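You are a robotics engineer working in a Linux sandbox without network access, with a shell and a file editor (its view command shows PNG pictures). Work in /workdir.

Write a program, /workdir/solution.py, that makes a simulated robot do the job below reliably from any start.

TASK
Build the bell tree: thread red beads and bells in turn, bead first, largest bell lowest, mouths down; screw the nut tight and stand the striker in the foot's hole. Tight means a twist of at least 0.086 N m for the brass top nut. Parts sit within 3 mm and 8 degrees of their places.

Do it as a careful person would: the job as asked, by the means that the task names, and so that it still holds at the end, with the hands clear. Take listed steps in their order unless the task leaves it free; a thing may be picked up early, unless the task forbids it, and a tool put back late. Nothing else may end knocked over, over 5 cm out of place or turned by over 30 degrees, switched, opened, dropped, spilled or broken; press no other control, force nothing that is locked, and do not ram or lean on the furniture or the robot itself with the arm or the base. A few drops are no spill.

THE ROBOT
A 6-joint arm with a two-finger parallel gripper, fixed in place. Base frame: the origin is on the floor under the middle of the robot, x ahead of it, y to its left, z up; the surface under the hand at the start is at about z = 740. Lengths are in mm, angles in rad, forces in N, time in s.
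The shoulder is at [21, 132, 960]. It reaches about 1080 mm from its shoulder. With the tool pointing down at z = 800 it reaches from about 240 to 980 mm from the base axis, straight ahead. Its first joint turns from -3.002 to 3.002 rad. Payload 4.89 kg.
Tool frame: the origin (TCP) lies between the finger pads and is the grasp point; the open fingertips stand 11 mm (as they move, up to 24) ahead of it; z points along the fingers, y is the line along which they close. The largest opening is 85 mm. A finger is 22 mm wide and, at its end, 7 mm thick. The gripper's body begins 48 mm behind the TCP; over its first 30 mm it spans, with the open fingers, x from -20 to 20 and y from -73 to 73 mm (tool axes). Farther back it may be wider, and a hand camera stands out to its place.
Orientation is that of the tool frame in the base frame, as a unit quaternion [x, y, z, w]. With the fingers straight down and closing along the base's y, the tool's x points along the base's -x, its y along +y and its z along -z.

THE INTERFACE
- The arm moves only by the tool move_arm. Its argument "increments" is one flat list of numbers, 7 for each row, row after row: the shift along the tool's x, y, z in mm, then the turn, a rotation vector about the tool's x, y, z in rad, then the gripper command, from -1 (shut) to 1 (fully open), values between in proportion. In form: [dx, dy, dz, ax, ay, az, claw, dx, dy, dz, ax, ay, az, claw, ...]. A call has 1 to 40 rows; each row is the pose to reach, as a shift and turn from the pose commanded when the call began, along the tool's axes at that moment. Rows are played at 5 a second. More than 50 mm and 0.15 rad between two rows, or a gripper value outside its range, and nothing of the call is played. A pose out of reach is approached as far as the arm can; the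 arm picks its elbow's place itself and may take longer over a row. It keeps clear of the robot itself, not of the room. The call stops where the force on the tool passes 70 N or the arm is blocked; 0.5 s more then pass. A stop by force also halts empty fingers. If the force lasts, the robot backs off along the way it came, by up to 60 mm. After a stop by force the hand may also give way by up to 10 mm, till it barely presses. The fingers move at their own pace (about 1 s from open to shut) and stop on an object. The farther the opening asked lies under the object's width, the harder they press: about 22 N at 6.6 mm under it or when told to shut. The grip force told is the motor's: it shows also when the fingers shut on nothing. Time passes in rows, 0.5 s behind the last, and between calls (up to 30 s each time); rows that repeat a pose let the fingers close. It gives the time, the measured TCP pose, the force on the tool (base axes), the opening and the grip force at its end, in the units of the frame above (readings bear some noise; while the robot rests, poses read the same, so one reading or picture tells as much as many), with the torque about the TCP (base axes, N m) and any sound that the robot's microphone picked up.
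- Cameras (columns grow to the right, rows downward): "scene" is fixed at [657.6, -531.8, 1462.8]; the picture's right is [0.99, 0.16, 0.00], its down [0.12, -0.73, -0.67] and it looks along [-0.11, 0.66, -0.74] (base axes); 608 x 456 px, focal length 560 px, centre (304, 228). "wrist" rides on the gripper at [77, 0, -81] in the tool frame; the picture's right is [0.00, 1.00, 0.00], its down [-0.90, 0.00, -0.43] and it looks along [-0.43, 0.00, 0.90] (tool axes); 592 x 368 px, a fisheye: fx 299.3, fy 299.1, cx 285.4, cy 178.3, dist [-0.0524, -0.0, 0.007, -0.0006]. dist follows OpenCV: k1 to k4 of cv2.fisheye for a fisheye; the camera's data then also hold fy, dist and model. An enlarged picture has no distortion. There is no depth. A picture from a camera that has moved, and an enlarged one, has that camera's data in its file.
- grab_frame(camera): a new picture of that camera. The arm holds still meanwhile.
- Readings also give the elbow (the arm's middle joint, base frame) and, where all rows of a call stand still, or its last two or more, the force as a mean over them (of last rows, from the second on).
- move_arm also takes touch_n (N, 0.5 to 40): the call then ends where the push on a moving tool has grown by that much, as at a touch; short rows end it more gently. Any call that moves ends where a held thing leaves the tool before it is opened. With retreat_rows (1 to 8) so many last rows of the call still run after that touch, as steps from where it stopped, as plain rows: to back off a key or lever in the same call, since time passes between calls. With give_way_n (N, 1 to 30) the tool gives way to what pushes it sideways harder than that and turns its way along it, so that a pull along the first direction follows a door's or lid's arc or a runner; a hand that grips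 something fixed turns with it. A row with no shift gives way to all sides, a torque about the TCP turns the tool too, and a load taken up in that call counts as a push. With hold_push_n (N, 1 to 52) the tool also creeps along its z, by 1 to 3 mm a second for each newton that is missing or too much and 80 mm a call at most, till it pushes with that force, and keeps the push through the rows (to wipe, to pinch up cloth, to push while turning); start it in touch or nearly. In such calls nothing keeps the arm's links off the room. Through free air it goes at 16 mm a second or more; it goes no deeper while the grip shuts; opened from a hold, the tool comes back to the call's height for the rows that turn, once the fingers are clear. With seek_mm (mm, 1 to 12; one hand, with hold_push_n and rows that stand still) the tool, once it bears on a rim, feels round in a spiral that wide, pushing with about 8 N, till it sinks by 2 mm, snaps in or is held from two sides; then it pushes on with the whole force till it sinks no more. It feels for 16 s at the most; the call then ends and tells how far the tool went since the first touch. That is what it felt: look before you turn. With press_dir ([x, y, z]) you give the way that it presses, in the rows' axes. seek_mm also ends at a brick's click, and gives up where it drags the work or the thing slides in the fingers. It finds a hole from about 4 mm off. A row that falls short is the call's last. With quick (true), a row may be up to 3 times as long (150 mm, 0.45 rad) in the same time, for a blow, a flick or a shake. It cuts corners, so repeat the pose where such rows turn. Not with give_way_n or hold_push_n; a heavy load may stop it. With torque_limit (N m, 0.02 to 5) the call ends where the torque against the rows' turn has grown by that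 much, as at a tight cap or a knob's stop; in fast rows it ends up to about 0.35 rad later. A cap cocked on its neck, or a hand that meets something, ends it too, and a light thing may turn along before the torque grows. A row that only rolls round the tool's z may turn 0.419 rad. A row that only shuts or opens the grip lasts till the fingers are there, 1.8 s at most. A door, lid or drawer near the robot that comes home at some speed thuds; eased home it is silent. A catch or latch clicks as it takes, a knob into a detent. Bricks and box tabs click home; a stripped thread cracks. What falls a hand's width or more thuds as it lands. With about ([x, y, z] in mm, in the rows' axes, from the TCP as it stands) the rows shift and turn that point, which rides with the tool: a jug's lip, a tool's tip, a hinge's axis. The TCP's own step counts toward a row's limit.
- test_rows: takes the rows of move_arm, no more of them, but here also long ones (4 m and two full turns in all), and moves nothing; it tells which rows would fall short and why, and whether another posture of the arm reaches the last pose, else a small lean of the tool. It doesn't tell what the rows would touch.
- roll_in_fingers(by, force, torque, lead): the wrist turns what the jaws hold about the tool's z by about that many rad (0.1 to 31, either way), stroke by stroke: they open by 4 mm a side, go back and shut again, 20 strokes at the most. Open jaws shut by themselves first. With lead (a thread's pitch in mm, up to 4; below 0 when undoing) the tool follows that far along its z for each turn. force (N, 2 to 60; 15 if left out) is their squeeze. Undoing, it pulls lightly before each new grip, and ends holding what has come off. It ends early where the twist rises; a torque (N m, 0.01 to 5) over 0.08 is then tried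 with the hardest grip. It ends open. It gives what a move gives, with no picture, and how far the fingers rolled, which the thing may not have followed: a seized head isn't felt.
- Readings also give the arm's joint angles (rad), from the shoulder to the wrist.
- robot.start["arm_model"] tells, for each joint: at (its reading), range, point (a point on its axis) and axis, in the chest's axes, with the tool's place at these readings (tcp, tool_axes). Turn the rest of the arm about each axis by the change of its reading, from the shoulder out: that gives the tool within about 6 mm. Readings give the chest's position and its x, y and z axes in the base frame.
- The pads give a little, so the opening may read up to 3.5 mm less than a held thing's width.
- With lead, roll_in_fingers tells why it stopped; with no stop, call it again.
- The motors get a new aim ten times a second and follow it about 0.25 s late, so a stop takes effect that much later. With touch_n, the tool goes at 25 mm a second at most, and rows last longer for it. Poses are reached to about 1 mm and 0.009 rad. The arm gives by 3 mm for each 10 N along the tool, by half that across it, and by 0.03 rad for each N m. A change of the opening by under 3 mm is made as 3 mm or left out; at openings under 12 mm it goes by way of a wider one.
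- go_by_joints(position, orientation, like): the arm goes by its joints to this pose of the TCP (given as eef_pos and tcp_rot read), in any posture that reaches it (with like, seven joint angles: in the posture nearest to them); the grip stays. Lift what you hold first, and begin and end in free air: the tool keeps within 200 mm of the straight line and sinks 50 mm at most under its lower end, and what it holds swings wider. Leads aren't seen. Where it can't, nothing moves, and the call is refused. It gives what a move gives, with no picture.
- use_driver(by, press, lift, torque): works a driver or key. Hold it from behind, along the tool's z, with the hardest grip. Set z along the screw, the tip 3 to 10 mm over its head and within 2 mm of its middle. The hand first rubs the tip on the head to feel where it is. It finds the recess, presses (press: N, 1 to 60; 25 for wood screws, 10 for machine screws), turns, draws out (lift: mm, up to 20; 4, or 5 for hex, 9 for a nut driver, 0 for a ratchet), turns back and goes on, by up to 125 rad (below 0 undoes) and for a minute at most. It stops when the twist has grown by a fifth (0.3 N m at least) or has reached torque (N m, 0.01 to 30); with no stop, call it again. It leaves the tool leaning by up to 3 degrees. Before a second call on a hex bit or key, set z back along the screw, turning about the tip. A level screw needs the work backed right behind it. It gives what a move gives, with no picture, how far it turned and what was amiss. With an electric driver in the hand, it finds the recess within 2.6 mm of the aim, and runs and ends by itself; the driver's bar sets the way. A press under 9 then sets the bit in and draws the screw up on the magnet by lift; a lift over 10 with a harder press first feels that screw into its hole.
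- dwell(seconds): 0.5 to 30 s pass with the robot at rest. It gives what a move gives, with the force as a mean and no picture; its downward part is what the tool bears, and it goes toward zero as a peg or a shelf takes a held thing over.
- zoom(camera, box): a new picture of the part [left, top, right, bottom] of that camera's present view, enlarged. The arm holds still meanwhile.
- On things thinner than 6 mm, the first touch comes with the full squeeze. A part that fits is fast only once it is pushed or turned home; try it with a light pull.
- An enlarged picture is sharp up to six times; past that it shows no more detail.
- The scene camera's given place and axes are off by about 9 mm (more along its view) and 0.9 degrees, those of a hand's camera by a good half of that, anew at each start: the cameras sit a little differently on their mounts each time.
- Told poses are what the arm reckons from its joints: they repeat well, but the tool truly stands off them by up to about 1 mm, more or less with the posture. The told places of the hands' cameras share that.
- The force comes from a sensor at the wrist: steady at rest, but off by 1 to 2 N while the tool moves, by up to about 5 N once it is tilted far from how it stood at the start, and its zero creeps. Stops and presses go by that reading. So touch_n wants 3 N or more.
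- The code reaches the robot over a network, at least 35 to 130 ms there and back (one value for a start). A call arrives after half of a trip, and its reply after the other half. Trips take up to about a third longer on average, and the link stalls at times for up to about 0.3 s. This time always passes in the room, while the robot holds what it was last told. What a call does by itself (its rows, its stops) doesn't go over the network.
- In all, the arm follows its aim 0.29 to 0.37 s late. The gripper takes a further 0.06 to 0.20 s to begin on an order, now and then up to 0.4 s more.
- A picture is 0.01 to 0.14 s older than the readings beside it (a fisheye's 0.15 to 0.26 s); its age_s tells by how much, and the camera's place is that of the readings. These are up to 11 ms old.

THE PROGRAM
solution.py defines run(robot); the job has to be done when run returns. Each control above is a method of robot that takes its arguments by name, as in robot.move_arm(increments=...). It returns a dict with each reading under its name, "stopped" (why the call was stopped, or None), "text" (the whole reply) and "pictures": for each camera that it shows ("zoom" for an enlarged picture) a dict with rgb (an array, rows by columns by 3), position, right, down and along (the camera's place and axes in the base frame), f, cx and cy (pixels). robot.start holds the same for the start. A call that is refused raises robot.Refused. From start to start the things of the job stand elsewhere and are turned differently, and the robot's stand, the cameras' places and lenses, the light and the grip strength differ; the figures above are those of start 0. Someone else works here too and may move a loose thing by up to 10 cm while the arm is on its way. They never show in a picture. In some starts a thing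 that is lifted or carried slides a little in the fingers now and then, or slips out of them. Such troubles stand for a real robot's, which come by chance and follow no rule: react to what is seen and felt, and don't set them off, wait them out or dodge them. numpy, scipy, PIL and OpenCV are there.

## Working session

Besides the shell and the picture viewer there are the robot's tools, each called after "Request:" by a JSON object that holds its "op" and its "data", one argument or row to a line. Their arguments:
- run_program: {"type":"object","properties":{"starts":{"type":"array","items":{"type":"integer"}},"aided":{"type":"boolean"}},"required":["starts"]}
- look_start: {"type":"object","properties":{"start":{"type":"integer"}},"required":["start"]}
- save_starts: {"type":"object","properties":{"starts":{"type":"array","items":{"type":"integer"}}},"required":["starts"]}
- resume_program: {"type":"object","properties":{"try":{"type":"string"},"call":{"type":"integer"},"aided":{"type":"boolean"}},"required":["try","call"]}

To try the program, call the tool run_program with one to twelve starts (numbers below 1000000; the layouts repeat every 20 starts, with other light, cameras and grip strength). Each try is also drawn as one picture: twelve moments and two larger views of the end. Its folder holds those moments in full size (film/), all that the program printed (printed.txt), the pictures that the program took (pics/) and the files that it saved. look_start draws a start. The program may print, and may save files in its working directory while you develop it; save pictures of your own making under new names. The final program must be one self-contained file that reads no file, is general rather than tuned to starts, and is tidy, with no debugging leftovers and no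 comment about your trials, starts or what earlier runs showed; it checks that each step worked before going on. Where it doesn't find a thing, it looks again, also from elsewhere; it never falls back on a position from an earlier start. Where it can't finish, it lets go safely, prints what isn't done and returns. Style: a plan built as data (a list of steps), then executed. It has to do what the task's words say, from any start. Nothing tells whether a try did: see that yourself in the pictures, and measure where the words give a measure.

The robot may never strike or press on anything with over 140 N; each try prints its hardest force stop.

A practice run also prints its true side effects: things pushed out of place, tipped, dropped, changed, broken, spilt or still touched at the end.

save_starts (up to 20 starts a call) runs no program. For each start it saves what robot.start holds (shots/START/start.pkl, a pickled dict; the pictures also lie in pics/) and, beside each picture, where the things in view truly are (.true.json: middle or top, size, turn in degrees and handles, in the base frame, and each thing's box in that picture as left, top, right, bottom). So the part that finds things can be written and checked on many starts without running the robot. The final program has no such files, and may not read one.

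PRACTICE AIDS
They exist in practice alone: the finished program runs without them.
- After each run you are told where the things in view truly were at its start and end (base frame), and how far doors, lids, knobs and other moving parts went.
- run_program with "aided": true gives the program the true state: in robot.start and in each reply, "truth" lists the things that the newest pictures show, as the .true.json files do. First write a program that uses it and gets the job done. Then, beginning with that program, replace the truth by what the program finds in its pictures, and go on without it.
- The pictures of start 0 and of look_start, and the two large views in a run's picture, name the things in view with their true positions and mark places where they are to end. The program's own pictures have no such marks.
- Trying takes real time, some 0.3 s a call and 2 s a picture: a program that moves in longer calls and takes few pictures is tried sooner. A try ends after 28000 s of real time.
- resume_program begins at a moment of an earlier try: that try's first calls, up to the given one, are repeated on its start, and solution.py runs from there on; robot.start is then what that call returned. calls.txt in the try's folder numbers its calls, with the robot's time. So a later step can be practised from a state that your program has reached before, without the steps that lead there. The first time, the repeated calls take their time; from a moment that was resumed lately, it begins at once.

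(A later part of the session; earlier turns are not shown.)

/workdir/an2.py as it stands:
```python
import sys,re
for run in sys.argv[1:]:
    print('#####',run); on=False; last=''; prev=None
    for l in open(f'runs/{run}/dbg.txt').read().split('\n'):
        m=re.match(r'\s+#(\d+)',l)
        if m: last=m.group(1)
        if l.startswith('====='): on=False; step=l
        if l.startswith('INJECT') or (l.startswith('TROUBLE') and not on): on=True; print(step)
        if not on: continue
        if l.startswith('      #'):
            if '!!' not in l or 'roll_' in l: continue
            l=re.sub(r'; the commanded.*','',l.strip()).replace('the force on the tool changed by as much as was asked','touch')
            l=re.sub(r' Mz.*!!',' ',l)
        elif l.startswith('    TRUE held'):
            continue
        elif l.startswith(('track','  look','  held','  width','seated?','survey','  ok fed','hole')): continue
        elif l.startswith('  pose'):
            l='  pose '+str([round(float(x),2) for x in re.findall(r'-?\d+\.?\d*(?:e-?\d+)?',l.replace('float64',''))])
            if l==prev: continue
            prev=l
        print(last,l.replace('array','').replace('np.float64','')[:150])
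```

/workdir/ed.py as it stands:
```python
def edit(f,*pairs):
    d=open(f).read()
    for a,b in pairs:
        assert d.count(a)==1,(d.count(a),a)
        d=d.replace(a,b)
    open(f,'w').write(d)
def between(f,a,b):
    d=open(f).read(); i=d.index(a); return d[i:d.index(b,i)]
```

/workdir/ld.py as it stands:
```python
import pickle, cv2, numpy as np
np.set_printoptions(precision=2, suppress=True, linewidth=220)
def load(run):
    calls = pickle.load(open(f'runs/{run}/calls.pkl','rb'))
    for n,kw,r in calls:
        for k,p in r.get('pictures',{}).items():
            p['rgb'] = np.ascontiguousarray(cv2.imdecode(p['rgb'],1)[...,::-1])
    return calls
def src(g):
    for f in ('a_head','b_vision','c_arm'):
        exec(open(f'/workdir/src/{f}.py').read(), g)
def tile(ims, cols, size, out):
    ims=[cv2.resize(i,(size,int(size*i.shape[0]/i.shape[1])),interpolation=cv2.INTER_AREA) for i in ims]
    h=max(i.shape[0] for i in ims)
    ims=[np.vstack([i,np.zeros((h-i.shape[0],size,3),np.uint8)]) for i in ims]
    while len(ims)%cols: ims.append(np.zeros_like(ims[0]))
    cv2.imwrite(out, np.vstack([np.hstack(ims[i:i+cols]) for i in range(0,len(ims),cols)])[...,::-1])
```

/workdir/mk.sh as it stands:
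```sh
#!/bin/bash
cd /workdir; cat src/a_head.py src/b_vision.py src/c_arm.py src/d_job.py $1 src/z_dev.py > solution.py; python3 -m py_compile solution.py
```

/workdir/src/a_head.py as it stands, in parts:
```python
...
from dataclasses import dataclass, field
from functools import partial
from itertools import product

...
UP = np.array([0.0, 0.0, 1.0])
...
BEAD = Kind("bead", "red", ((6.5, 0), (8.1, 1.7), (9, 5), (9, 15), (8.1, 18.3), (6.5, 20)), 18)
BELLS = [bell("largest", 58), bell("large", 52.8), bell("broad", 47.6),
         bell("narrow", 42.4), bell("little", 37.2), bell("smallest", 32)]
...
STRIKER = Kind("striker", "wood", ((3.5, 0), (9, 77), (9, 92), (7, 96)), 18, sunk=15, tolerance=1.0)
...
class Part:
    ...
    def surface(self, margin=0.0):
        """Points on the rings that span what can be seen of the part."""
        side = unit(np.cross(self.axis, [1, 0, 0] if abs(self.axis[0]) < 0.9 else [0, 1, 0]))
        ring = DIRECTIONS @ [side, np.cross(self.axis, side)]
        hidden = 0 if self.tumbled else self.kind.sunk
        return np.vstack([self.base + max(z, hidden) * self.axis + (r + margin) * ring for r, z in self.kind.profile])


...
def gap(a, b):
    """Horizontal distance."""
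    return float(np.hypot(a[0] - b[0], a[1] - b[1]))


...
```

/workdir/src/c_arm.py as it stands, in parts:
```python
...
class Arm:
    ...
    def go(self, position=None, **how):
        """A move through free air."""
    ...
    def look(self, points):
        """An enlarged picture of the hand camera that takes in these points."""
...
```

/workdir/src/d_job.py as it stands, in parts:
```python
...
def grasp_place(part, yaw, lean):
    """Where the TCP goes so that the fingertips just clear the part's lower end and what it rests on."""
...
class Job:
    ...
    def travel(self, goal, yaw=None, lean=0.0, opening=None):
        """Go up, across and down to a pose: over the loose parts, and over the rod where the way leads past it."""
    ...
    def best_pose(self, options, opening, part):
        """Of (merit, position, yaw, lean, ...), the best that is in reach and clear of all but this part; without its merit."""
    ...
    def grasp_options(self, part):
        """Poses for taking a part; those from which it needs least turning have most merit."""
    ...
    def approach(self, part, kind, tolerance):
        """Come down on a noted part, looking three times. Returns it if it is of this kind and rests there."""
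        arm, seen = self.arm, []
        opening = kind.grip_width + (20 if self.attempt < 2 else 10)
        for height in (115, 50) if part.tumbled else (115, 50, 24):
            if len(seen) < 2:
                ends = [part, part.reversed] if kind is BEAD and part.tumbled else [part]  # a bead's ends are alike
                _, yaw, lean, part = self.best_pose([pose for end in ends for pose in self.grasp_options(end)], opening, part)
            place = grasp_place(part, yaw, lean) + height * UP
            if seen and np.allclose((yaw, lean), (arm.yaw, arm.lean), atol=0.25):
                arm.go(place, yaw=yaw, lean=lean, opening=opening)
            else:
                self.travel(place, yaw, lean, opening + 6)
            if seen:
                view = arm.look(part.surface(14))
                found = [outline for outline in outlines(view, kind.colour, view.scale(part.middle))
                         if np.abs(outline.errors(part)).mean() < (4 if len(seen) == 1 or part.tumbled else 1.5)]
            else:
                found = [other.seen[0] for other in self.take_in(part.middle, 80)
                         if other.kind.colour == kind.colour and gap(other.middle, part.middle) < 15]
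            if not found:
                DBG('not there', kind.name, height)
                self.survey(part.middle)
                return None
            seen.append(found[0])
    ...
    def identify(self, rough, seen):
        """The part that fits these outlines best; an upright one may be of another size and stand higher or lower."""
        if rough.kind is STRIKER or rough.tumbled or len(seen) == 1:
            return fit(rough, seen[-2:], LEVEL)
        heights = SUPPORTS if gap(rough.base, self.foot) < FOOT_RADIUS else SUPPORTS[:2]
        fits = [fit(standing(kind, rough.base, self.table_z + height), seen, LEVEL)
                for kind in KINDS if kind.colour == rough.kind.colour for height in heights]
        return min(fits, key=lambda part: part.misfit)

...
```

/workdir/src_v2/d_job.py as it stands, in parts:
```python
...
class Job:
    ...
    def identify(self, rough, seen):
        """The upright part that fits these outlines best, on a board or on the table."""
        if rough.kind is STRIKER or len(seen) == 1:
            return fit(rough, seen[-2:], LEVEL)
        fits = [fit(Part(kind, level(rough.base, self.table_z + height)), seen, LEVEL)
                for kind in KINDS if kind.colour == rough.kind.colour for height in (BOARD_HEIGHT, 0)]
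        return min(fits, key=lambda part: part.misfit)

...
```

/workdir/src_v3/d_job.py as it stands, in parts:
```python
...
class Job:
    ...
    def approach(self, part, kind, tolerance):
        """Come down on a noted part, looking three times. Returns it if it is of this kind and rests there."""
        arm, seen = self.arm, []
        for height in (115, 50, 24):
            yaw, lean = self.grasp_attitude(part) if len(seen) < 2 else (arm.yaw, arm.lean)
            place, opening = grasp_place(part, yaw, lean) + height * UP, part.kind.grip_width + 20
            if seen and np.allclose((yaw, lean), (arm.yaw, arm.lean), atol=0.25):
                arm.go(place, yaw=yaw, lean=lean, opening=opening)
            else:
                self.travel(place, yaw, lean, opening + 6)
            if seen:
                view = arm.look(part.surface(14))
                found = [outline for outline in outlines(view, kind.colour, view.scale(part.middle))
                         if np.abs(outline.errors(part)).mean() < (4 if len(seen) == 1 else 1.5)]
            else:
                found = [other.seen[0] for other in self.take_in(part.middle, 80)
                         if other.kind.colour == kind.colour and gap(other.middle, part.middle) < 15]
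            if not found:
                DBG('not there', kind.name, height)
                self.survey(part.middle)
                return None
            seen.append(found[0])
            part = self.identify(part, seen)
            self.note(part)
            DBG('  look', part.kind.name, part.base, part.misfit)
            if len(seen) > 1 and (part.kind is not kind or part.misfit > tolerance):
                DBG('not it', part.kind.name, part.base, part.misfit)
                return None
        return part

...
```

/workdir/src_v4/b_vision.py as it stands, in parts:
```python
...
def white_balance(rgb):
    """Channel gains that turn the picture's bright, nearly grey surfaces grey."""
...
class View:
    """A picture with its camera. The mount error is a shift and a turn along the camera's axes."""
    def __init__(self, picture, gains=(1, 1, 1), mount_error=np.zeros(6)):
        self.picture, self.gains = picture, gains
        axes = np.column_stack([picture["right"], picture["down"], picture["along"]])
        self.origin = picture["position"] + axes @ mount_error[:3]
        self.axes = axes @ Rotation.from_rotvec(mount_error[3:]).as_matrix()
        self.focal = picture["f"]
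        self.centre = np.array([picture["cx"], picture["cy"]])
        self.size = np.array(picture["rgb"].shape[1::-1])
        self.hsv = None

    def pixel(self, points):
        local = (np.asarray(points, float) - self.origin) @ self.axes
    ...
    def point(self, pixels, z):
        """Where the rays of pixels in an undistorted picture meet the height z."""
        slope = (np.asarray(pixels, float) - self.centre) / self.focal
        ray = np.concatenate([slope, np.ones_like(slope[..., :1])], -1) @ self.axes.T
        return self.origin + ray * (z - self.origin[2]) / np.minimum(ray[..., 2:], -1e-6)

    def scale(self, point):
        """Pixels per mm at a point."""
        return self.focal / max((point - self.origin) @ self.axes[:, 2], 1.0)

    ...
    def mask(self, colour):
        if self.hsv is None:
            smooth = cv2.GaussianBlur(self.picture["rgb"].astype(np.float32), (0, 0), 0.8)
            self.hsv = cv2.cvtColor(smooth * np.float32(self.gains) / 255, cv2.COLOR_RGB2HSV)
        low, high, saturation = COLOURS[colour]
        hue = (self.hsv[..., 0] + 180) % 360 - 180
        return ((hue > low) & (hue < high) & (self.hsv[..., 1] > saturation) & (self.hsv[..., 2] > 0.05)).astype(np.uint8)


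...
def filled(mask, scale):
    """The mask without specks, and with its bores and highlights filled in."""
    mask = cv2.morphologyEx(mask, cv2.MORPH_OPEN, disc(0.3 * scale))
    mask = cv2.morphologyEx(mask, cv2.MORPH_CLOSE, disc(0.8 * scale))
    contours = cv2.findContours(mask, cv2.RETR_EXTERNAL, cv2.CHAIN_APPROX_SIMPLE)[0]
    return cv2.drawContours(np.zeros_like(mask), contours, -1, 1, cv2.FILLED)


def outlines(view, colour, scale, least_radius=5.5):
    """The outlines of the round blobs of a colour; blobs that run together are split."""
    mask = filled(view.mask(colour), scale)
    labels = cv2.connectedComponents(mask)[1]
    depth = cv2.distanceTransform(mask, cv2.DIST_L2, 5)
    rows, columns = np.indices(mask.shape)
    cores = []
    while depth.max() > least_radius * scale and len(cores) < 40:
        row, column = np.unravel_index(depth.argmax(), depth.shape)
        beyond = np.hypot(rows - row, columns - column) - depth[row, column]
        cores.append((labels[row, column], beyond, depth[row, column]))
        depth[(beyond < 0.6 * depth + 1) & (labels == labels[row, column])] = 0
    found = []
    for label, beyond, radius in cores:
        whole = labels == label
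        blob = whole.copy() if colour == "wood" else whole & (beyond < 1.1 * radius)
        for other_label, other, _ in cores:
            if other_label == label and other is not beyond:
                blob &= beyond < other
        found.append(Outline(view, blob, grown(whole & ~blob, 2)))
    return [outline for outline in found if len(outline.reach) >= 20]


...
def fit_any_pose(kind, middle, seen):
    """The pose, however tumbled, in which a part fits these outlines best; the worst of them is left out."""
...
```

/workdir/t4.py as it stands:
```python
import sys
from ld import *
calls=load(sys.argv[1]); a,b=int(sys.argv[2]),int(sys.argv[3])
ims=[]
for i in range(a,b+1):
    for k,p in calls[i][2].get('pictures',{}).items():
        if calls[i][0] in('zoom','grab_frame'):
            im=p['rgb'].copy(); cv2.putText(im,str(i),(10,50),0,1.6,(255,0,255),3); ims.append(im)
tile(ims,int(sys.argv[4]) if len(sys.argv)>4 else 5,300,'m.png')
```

View /workdir/m.png

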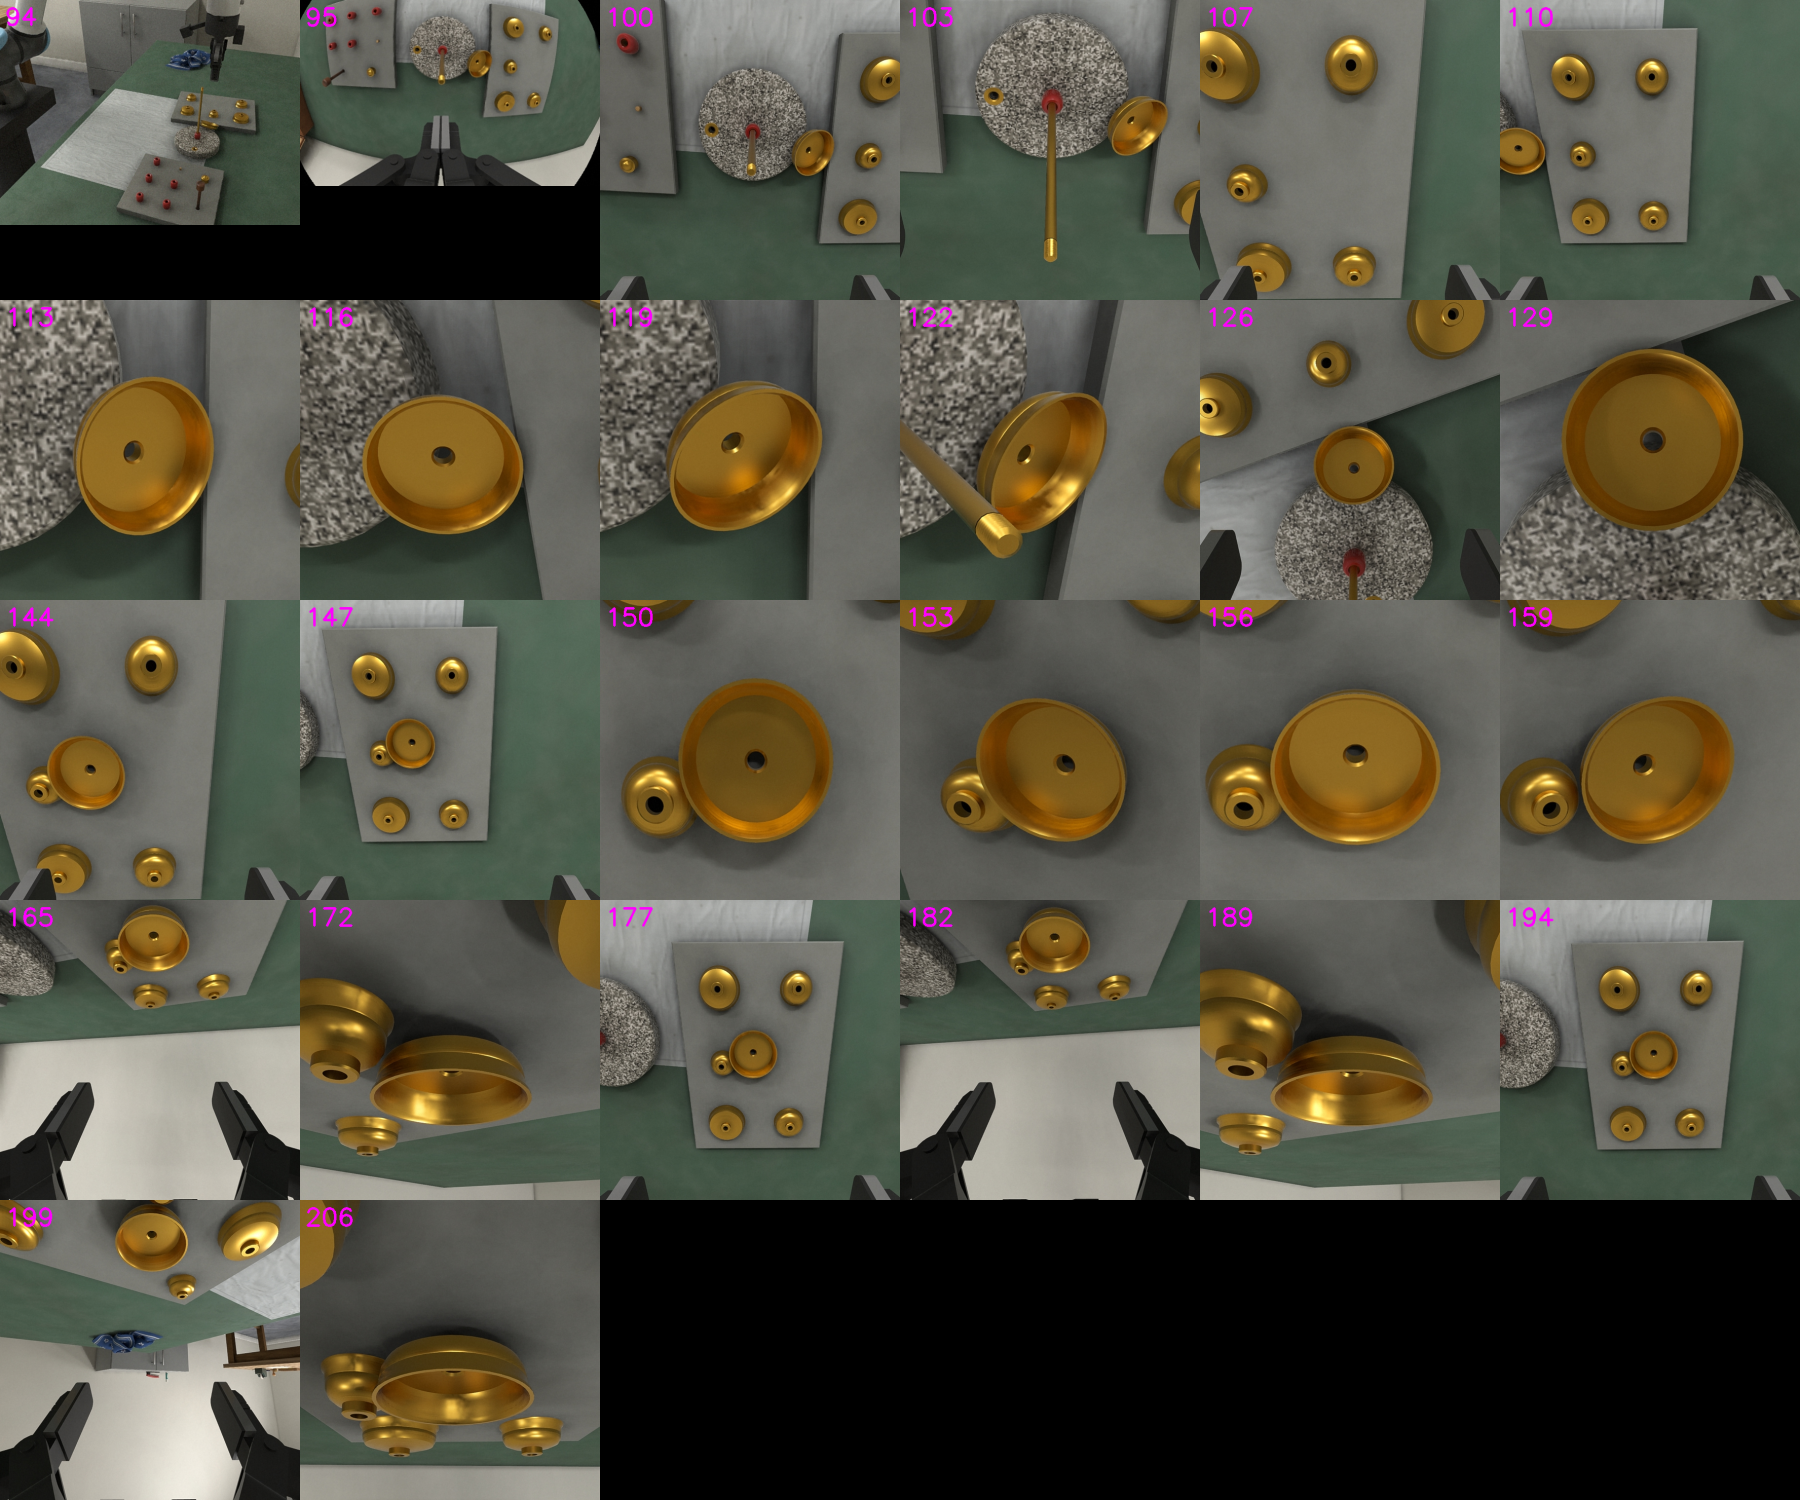

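```bash
cd /workdir && python3 an2.py 021_start18 021_start4 | grep -i "examined\|TRUE new\|#####\|INJECT\|TROUBLE" | cut -c1-170 | tail -60
```

```text
##### 021_start18
58 INJECT flip large bell
64     TRUE new large chime bell [799. 141. 768.] tilt 180
66 TROUBLE injected slip
90 examined large bell 4 (([798.83, 142.11, 767.45]), ([ 0.  , -0.03, -1.  ]), (757.3013058692611), 0.2011340862068345)
112     TRUE new large chime bell [786. 157. 768.] tilt 0
158 INJECT drop bead
163     TRUE new red spacer bead [696. -71. 750.] tilt 0
163 TROUBLE injected slip
217 INJECT drop striker
222     TRUE new wooden striker [728. -98. 766.] tilt 80
222 TROUBLE injected slip
223     TRUE new wooden striker [730. -93. 767.] tilt 86
225     TRUE new wooden striker [730. -91. 762.] tilt 81
256 examined striker 4 (([729.27, -90.9 , 761.26]), ([ 0.14, -0.98,  0.15]), (750.7448067770606), 0.27295333386166576)
299 TROUBLE the striker doesn't go into its place
346 TROUBLE the stand was moved
378 examined striker 4 (([727.1 , -90.16, 760.52]), ([ 0.15, -0.98,  0.15]), (750.0946652938734), 0.29046894162711684)
400 TROUBLE the stand was moved
409     TRUE new wooden striker [727. -90. 761.] tilt 81
432 examined striker 4 (([726.29, -89.64, 760.57]), ([ 0.14, -0.98,  0.14]), (750.1626385620399), 0.295162726247965)
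454 TROUBLE the stand was moved
480 INJECT edge broad bell
484     TRUE new broad chime bell [559. 198. 761.] tilt 32
484 TROUBLE injected slip
504 examined broad bell 4 (([563.21, 201.37, 762.56]), ([-0.09,  0.35,  0.93]), (744.4484139344416), 1.1421551388142854)
559 examined broad bell 2 None
583 examined broad bell 0 None
595 examined broad bell 0 None
601 TROUBLE no broad bell is found
##### 021_start4
58 INJECT flip large bell
64     TRUE new large chime bell [686. 228. 768.] tilt 180
66 TROUBLE injected slip
90 examined large bell 4 (([686.61, 226.69, 768.15]), ([ 0.02, -0.01, -1.  ]), (758.0304800797692), 0.17760118151831294)
114     TRUE new large chime bell [665. 255. 768.] tilt 0
155 INJECT flip smallest bell
163     TRUE new smallest chime bell [420.  57. 752.] tilt 128
164     TRUE new smallest chime bell [420.  44. 752.] tilt 128
165     TRUE new smallest chime bell [447.  56. 752.] tilt 128
165 TROUBLE injected slip
192 examined smallest bell 4 (([447.89,  55.33, 751.46]), ([-0.73, -0.3 , -0.61]), (739.8043023120383), 0.12582889415180645)
204 TROUBLE there is no room for the hand at the smallest bell
212     TRUE new smallest chime bell [449.  53. 752.] tilt 128
232 examined smallest bell 4 (([449.48,  52.3 , 751.06]), ([-0.77, -0.17, -0.61]), (739.3932617305799), 0.16365366811725346)
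244 TROUBLE there is no room for the hand at the smallest bell
265 examined smallest bell 4 (([449.22,  51.54, 751.31]), ([-0.78, -0.16, -0.61]), (739.6464182883252), 0.14700922969778962)
277 TROUBLE there is no room for the hand at the smallest bell
298 examined smallest bell 4 (([449.08,  50.81, 751.54]), ([-0.79, -0.14, -0.6 ]), (739.8304739498383), 0.1395857117520426)
310 TROUBLE there is no room for the hand at the smallest bell
333 INJECT drop narrow bell
336     TRUE new narrow chime bell [665. 244. 782.] tilt 8
336 TROUBLE injected slip
356 examined narrow bell 4 (([661.48, 244.39, 791.69]), ([-0.25, -0.11,  0.96]), (776.1500882668942), 4.133307538767984)
405 TROUBLE no narrow bell is found
407     TRUE new folded teal t-shirt [ 779. -509.  754.] tilt 0
420 INJECT drop little bell
423     TRUE new little chime bell [538. 293. 768.] tilt 0
423 TROUBLE injected slip
```

```bash
cd /workdir && python3 t4.py 021_start18 492 504 4 && cp m.png m1.png && python3 t4.py 021_start4 344 356 4 && python3 - <<'EOF'
import cv2,numpy as np
a=cv2.imread('/workdir/m1.png');b=cv2.imread('/workdir/m.png')
cv2.imwrite('/workdir/m.png',np.vstack([a,b]))
EOF
```

```text
(no output)
```

View /workdir/m.png

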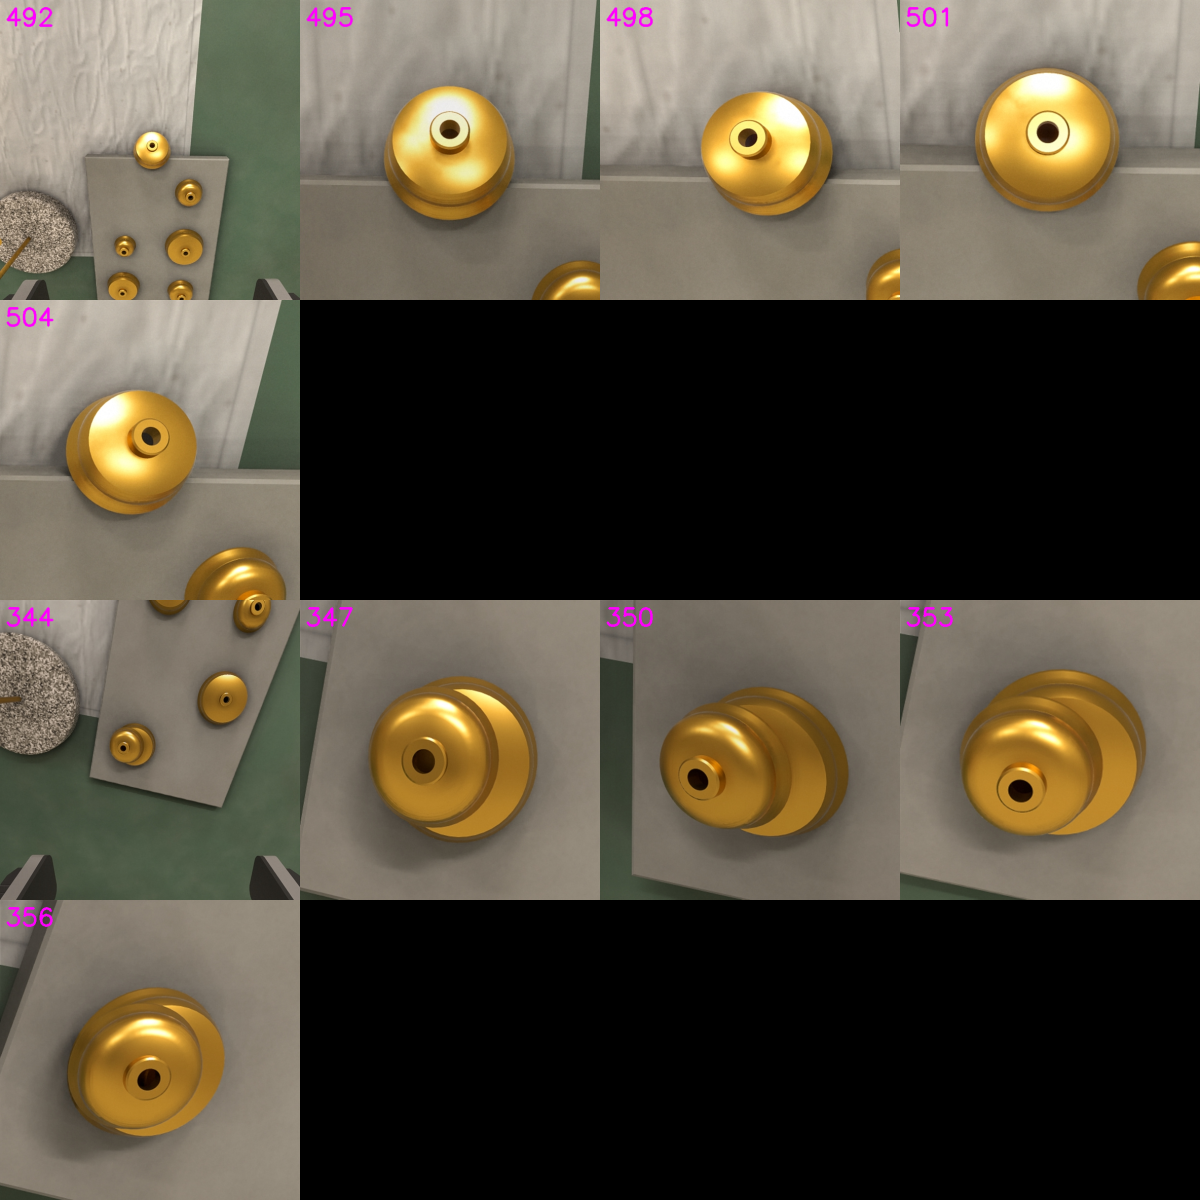

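```bash
cd /workdir && grep calib runs/021_start18/dbg.txt | cut -c1-200; cat > t5.py <<'EOF'
from ld import *
src(globals())
calls=load('021_start18')
import re
me=np.array(eval(re.search(r'calib (\[.*?\])',open('runs/021_start18/dbg.txt').read()).group(1)))
gains=white_balance(calls[0][2]['pictures']['wrist']['rgb']); print(gains)
ims=[];mid=np.array([559,198,761.])
seen=[]
for i in (495,498,501,504):
    v=View(calls[i][2]['pictures']['zoom'],gains,me); s=v.scale(mid)
    m=v.mask('brass'); f=filled(m,s)
    im=v.picture['rgb'].copy(); im[m==0]//=3; im[(f>0)&(m==0)]=(0,0,255)
    os_=outlines(v,'brass',s)
    print(i,[(np.round(o.middle),len(o.reach)) for o in os_])
    ims.append(im)
    seen.append(min(os_,key=lambda o:gap(v.point(o.middle,763),mid)))
tile(ims,4,400,'m.png')
p=fit_any_pose(BELLS[2],mid,seen); print(p.middle,p.axis,p.misfit)
print(calls[495][2]['pictures']['zoom']['rgb'][170:260:6,300])
EOF
python3 t5.py
```

```text
calib [-0.5949, -5.2001, 7.0685, 0.0056, -0.0006, 0.0119] 0.23 rise -10.54 foot [693.71  20.38 764.98]
[0.95 1.   1.08]
495 [(array([295., 302.]), 48)]
498 [(array([274., 220.]), 24)]
501 [(array([290., 277.]), 48)]
504 [(array([463., 581.]), 26), (array([270., 328.]), 21)]
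[563.53 195.83 762.47] [-0.06 -0.22  0.97] 0.43988032825902346
[[184 152  91]
 [236 189  81]
 [238 215 119]
 [236 235 170]
 [239 238 217]
 [234 233 229]
 [235 235 233]
 [236 235 233]
 [241 233 222]
 [237 234 201]
 [236 236 202]
 [203 189 150]
 [ 85  54  10]
 [ 82  54  14]
 [ 66  43  11]]
```

View /workdir/m.png

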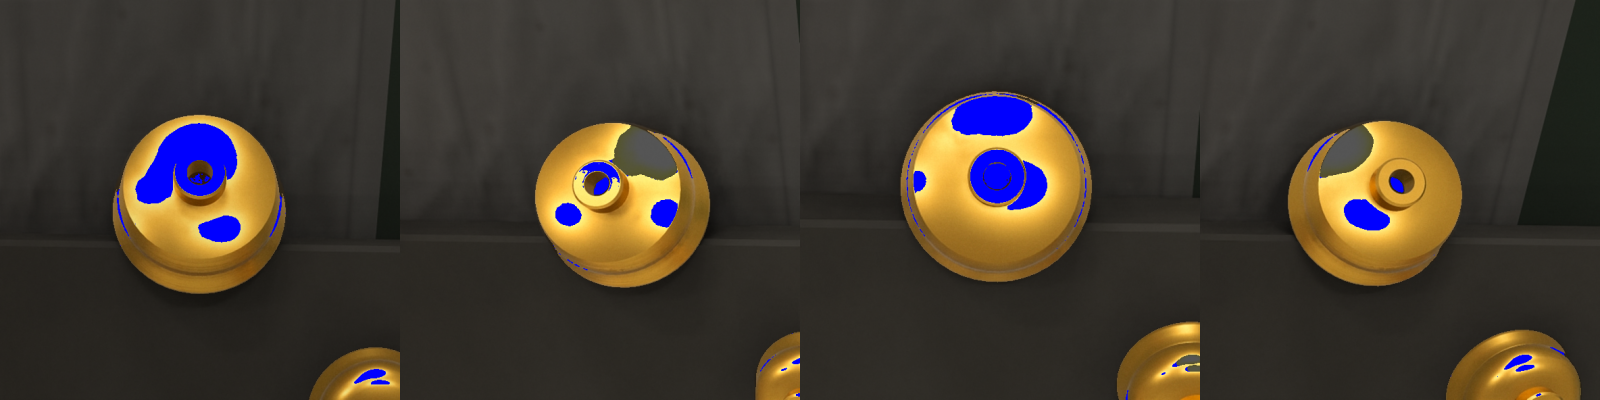

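```bash
cd /workdir && cat > e9.py <<'EOF'
from ed import *
J='src/d_job.py'; V='src/b_vision.py'
edit(V, ("""def outlines(view, colour, scale, least_radius=5.5):
    \"\"\"The outlines of the round blobs of a colour; blobs that run together are split.\"\"\"
    mask = filled(view.mask(colour), scale)
""", """def with_glints(view, mask):
    \"\"\"The mask with the white glints that bite into its blobs.\"\"\"
    hulls = np.zeros_like(mask)
    for contour in cv2.findContours(mask, cv2.RETR_EXTERNAL, cv2.CHAIN_APPROX_SIMPLE)[0]:
        cv2.fillConvexPoly(hulls, cv2.convexHull(contour), 1)
    return mask | (hulls & (view.hsv[..., 2] > 0.88 * view.hsv[..., 2].max()))


def outlines(view, colour, scale, least_radius=5.5):
    \"\"\"The outlines of the round blobs of a colour; blobs that run together are split.\"\"\"
    mask = filled(with_glints(view, filled(view.mask(colour), scale)), scale)
"""),
("        self.hsv = None\n\n", """
    @cached_property
    def hsv(self):
        smooth = cv2.GaussianBlur(self.picture["rgb"].astype(np.float32), (0, 0), 0.8)
        return cv2.cvtColor(smooth * np.float32(self.gains) / 255, cv2.COLOR_RGB2HSV)

"""),
("""        if self.hsv is None:
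            smooth = cv2.GaussianBlur(self.picture["rgb"].astype(np.float32), (0, 0), 0.8)
            self.hsv = cv2.cvtColor(smooth * np.float32(self.gains) / 255, cv2.COLOR_RGB2HSV)
""", ""))
edit('src/a_head.py', ("from functools import partial\n", "from functools import cached_property, partial\n"))
edit(J, (between(J, '        """Come down on a noted part, looking three', "            if seen:\n                view = arm.look(part.surface(14))"),
'''        """Come down on a noted part, looking at it on the way. Returns it if it is of this kind and rests there."""
        arm, seen = self.arm, []
        opening = kind.grip_width + (20 if self.attempt < 2 else 10)
        for height in (115, 50, 24):
            if len(seen) < 2:
                ends = [part, part.reversed] if kind is BEAD and part.tumbled else [part]  # a bead's ends are alike
                _, yaw, lean, part = self.best_pose([pose for end in ends for pose in self.grasp_options(end)], opening, part)
            place = grasp_place(part, yaw, lean) + height * UP
            if not seen:
                self.travel(place, yaw, np.clip(lean, -0.3, 0.3), opening + 6)
            elif np.allclose((yaw, lean), (arm.yaw, arm.lean), atol=0.25):
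                arm.go(place, yaw=yaw, lean=lean, opening=opening)
            else:
                self.travel(place, yaw, lean, opening)
            if seen and part.tumbled:
                break  # seen from so low, it runs together with its neighbours
'''),
("(4 if len(seen) == 1 or part.tumbled else 1.5)", "(4 if len(seen) == 1 else 1.5)"),
("""        if rough.kind is STRIKER or rough.tumbled or len(seen) == 1:
""", """        if rough.kind is STRIKER or len(seen) == 1:
"""),
("the part that fits these outlines best; an upright one may be" .replace("the part","The part"), "The part that fits these outlines best; seen from two heights, it may prove"),
)
EOF
python3 e9.py && grep -n "it may prove" src/d_job.py && python3 t5.py | head -7 && ./mk.sh
```

```text
349:        """The part that fits these outlines best; seen from two heights, it may prove of another size and stand higher or lower."""
[0.95 1.   1.08]
495 [(array([295., 302.]), 48)]
498 [(array([329., 300.]), 48)]
501 [(array([290., 277.]), 48)]
504 [(array([259., 296.]), 48), (array([463., 581.]), 26)]
[559.49 198.29 759.62] [-0.51  0.01  0.86] 0.13658312713698095
[[184 152  91]
```

```bash
cd /workdir && sed -n '/#256 /,/#347 /p' runs/021_start18/dbg.txt | grep -v "dwell\|zoom" | sed 's/; the commanded.*//; s/the force on the tool changed by as much as was asked/touch/; s/Mz [-0-9.]* //' | cut -c1-170 | head -130
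```

```text
examined striker 4 (array([729.27, -90.9 , 761.26]), array([ 0.14, -0.98,  0.15]), np.float64(750.7448067770606), 0.27295333386166576)
  pose (np.float64(-1.4529046943264754), np.float64(-0.8), np.float64(2.853067413849999))
      #257 move_ 309.5 [735.7, -137.3, 945.9] F [-0.2, -0.2, 0.5] w 44.5 0.2  
      #258 move_ 311.7 [736.5, -137.6, 946.0] F [1.0, 2.9, 0.1] w 44.5 0.0  
      #259 move_ 312.9 [736.5, -137.4, 897.2] F [1.7, 2.2, 0.4] w 44.5 0.0  
survey [729.27 -90.9  756.98] [('bead', [696.0, -73.0, 757.0], 1.37), ('striker', [721.0, -43.0, 754.0], 0.3), ('nut', [765.0, -144.0, 757.0], 0.2)]
  look striker [721.42 -43.45 754.21] 0.3
  pose (np.float64(-1.4529046943264756), np.float64(-0.7), np.float64(5.450617148033137))
      #262 move_ 315.5 [735.1, -135.1, 834.0] F [1.0, 1.6, -0.2] w 38.3 0.1  
  look striker [721.68 -43.3  754.21] 0.41
      #265 move_ 317.6 [734.8, -135.0, 807.8] F [1.2, 2.2, 0.5] w 38.3 0.1  
  look striker [721.71 -43.09 754.21] 0.5
      #268 move_ 320.5 [735.0, -135.2, 784.5] F [1.2, 2.2, 0.3] w 38.3 0.0 {'touch_n': 5} 
      #269 move_ 322.5 [735.0, -135.2, 784.7] F [1.1, 2.4, 0.7] w 17.6 37.1  
    TRUE held wooden striker [19.51  0.53 94.09] tilt 81
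  width 17.6
      #270 move_ 323.6 [735.4, -134.7, 804.3] F [1.6, 2.4, -0.5] w 17.3 36.5  
    TRUE held wooden striker [19.5   0.21 94.92] tilt 81
  pose (np.float64(1.7000000000000002), 0.7236989162781386, np.float64(6.0))
      #271 move_ 325.2 [735.0, -134.5, 946.0] F [1.4, 2.7, -0.3] w 17.3 37.2  
    TRUE held wooden striker [19.5   0.67 94.52] tilt 81
      #272 move_ 327.2 [735.3, -134.6, 945.9] F [0.0, 0.5, 0.4] w 17.3 37.0  
    TRUE held wooden striker [19.16 -0.7  95.79] tilt 41
      #273 move_ 333.3 [711.8, -125.5, 947.1] F [0.7, -0.2, 0.4] w 17.3 37.1  
    TRUE held wooden striker [20.47  0.8  96.16] tilt 41
      #274 move_ 334.3 [712.4, -124.8, 945.7] F [0.4, -0.5, 0.3] w 17.3 37.1  
    TRUE held wooden striker [20.08  1.35 95.76] tilt 41
      #275 move_ 336.4 [712.3, -124.8, 945.9] F [1.2, 2.1, -0.5] w 17.3 36.7  
    TRUE held wooden striker [19.53  0.74 94.61] tilt 1
      #276 move_ 337.6 [711.7, -125.4, 891.9] F [1.4, 2.3, 0.4] w 17.3 36.7  
    TRUE held wooden striker [19.21  0.05 94.92] tilt 1
    TRUE held wooden striker [19.18  0.32 94.64] tilt 1
    TRUE held wooden striker [19.18  0.32 94.64] tilt 1
  held [50.86  0.66 83.58]
    TRUE held wooden striker [19.18  0.32 94.64] tilt 1
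track [ 0.01 -2.8   0.  ] 442
      #280 move_ 340.1 [703.8, -49.1, 881.0] F [1.5, 1.7, -0.3] w 17.3 37.1  
    TRUE held wooden striker [19.4   0.26 94.85] tilt 1
      #281 move_ 342.8 [703.9, -49.0, 861.8] F [1.4, 2.5, 1.0] w 17.3 36.5 {'touch_n': 5} !! stopped in row 11: touch
    TRUE held wooden striker [19.33  0.37 94.64] tilt 1
striker bears -0.51
      #282 move_ 343.7 [703.1, -48.5, 891.9] F [1.6, 2.4, -0.1] w 17.3 37.0  
    TRUE held wooden striker [19.74  0.65 94.41] tilt 1
      #283 move_ 344.9 [711.2, -125.6, 891.0] F [1.3, 2.8, 0.3] w 17.3 37.2  
    TRUE held wooden striker [19.17  0.52 95.14] tilt 1
    TRUE held wooden striker [19.35  0.41 95.22] tilt 1
    TRUE held wooden striker [19.35  0.41 95.22] tilt 1
  held [50.55  0.54 84.71]
    TRUE held wooden striker [19.35  0.41 95.22] tilt 1
track [-0.13 -0.07  0.  ] 415
      #287 move_ 347.4 [702.7, -50.1, 881.6] F [1.7, 1.9, 0.3] w 17.3 37.0  
    TRUE held wooden striker [19.29  0.17 94.48] tilt 1
      #288 move_ 350.3 [703.3, -50.4, 861.8] F [1.6, 2.3, 1.0] w 17.3 37.0 {'touch_n': 5} !! stopped in row 11: touch
    TRUE held wooden striker [19.25 -0.27 94.78] tilt 1
striker bears 0.13
      #289 move_ 351.2 [703.3, -50.3, 891.1] F [1.2, 2.3, -0.4] w 17.3 36.9  
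    TRUE held wooden striker [19.49 -0.11 94.96] tilt 1
      #290 move_ 352.4 [711.3, -125.2, 891.9] F [1.6, 2.4, -0.1] w 17.3 37.1  
    TRUE held wooden striker [19.4   0.82 94.8 ] tilt 1
    TRUE held wooden striker [19.33  0.73 94.97] tilt 1
    TRUE held wooden striker [19.33  0.73 94.97] tilt 1
  held [50.81  0.66 84.41]
    TRUE held wooden striker [19.33  0.73 94.97] tilt 1
track [0.3  0.31 0.  ] 459
      #294 move_ 354.9 [703.4, -49.7, 882.1] F [1.7, 1.9, 0.5] w 17.3 36.7  
    TRUE held wooden striker [19.93 -0.06 94.57] tilt 1
      #295 move_ 357.7 [703.5, -49.6, 861.8] F [1.6, 2.3, 1.9] w 17.3 37.1 {'touch_n': 5} !! stopped in row 11: touch
    TRUE held wooden striker [19.94  0.07 94.23] tilt 1
      #296 move_ 358.9 [703.5, -49.7, 861.8] F [1.5, 2.5, 1.5] w 17.3 36.8 {'touch_n': 6} !! stopped in row 3: touch
    TRUE held wooden striker [19.86  0.05 94.29] tilt 1
  TOUCH at 0.08
      #297 move_ 360.1 [703.5, -49.8, 861.8] F [1.3, 2.7, 1.7] w 17.3 36.9 {'touch_n': 6} !! stopped in row 3: touch
    TRUE held wooden striker [19.75  0.1  94.38] tilt 1
  TOUCH at 0.08
      #298 move_ 367.5 [700.9, -35.3, 849.3] F [1.6, 0.6, 0.4] w 17.3 36.0 {'hold_push_n': 5, 'seek_mm': 4} !! the tool went since the first touch: [-2.3, 13.5, -12.5] st
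    TRUE held wooden striker [21.19  0.46 92.65] tilt 7
      #299 move_ 368.7 [701.0, -35.6, 849.1] F [1.6, 2.2, 0.4] w 17.3 36.6 {'touch_n': 6} !! stopped in row 3: touch
    TRUE held wooden striker [20.96  0.51 92.61] tilt 7
  TOUCH at 13.75
TROUBLE the striker doesn't go into its place
      #300 grab_frame
    TRUE held wooden striker [20.96  0.51 92.61] tilt 7
      #301 grab_frame
    TRUE held wooden striker [20.96  0.51 92.61] tilt 7
    TRUE held wooden striker [21.04  0.53 92.55] tilt 7
      #303 move_ 371.2 [701.2, -35.9, 946.0] F [1.3, 2.3, -0.5] w 17.3 36.0  
    TRUE held wooden striker [20.33  0.29 92.88] tilt 7
      #304 move_ 373.2 [701.8, -35.4, 946.4] F [0.2, 0.3, -0.1] w 17.3 36.6  
    TRUE held wooden striker [21.56  0.97 94.46] tilt 44
      #305 move_ 374.5 [701.7, -35.1, 1055.1] F [-0.1, 0.1, -0.3] w 17.3 37.0  
    TRUE held wooden striker [21.87  0.92 94.16] tilt 44
      #306 move_ 380.7 [728.3, -112.5, 1055.5] F [-0.2, 0.6, 0.1] w 17.3 36.6  
    TRUE held wooden striker [20.63 -0.24 93.56] tilt 45
      #307 move_ 382.0 [735.7, -134.4, 947.4] F [0.2, 0.0, 0.1] w 17.3 36.8  
    TRUE held wooden striker [20.59 -0.65 93.46] tilt 45
      #308 move_ 383.0 [735.6, -134.7, 946.0] F [0.1, 0.2, 0.3] w 17.3 36.8  
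    TRUE held wooden striker [20.88 -0.51 94.06] tilt 45
      #309 move_ 384.9 [735.4, -135.0, 945.6] F [1.4, 1.7, 0.0] w 17.3 36.6  
    TRUE held wooden striker [21.49 -0.1  93.04] tilt 85
      #310 move_ 386.5 [735.0, -134.8, 814.3] F [0.8, 2.4, 0.0] w 17.3 37.1  
    TRUE held wooden striker [21.47  0.32 92.65] tilt 85
      #311 move_ 389.6 [735.0, -134.6, 784.2] F [1.7, 2.3, 1.6] w 17.3 37.2 {'touch_n': 5} !! stopped in row 13: touch
    TRUE held wooden striker [21.38  0.69 92.45] tilt 85
      #312 move_ 390.9 [735.0, -134.6, 784.2] F [1.3, 2.6, 0.5] w 33.1 0.0  
      #313 move_ 392.3 [734.9, -134.5, 875.7] F [1.4, 2.5, -0.4] w 33.1 0.1  
      #314 move_ 393.4 [735.2, -134.8, 946.0] F [1.3, 2.1, -0.4] w 33.1 0.1  
      #315 move_ 395.4 [735.6, -134.3, 946.5] F [0.4, 0.1, 0.1] w 33.1 0.0  
      #316 move_ 398.8 [720.4, -111.9, 983.7] F [0.1, -0.3, -0.2] w 85.1 0.1  
      #317 move_ 400.3 [633.2, 16.1, 984.0] F [-0.1, -0.4, 0.5] w 85.1 0.0  
track [-0.29  2.14  0.  ] 959
striker None
      #321 move_ 403.0 [723.7, 21.6, 983.7] F [0.0, -0.1, 0.1] w 85.1 0.0  
track [-0.3   0.24  0.  ] 979
hole [698.78 -29.86 764.98] 0.48 50.62
  pose (np.float64(-1.4529046943264752), np.float64(-0.7), np.float64(5.50912498762159))
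      #324 move_ 407.8 [733.2, -107.5, 984.1] F [-0.1, 0.4, -0.1] w 34.0 0.1  
      #325 move_ 408.9 [735.5, -134.9, 946.0] F [-0.1, 0.8, 0.4] w 34.0 0.0  
      #326 move_ 410.9 [735.6, -134.7, 946.0] F [1.4, 2.4, -0.2] w 34.0 0.0  
      #327 move_ 412.0 [734.8, -134.3, 898.7] F [1.3, 2.5, 0.5] w 34.0 0.0  
survey [728.64 -90.06 756.98] [('bead', [698.0, -75.0, 757.0], 1.23), ('striker', [720.0, -42.0, 754.0], 0.5), ('nut', [765.0, -144.0, 757.0], 0.88)]
  look striker [720.49 -42.16 754.21] 0.5
  pose (np.float64(-1.4529046943264756), np.float64(-0.7), np.float64(5.50912498762159))
      #330 move_ 414.5 [734.2, -133.9, 834.1] F [1.8, 2.5, 0.4] w 28.1 0.0  
  look striker [720.44 -42.11 754.21] 0.56
      #333 move_ 416.7 [734.5, -133.8, 808.1] F [1.6, 2.3, 0.1] w 28.1 0.0  
  look striker [720.32 -42.08 754.21] 0.64
      #336 move_ 419.6 [733.7, -133.5, 783.9] F [1.6, 2.4, 0.4] w 28.1 0.0 {'touch_n': 5} 
      #337 move_ 421.5 [733.7, -133.5, 783.8] F [1.6, 2.4, 0.3] w 17.6 36.7  
    TRUE held wooden striker [19.65 -0.21 93.01] tilt 81
  width 17.6
```

```bash
cd /workdir && python3 t4.py 021_start18 262 346 6
```

```text
(no output)
```

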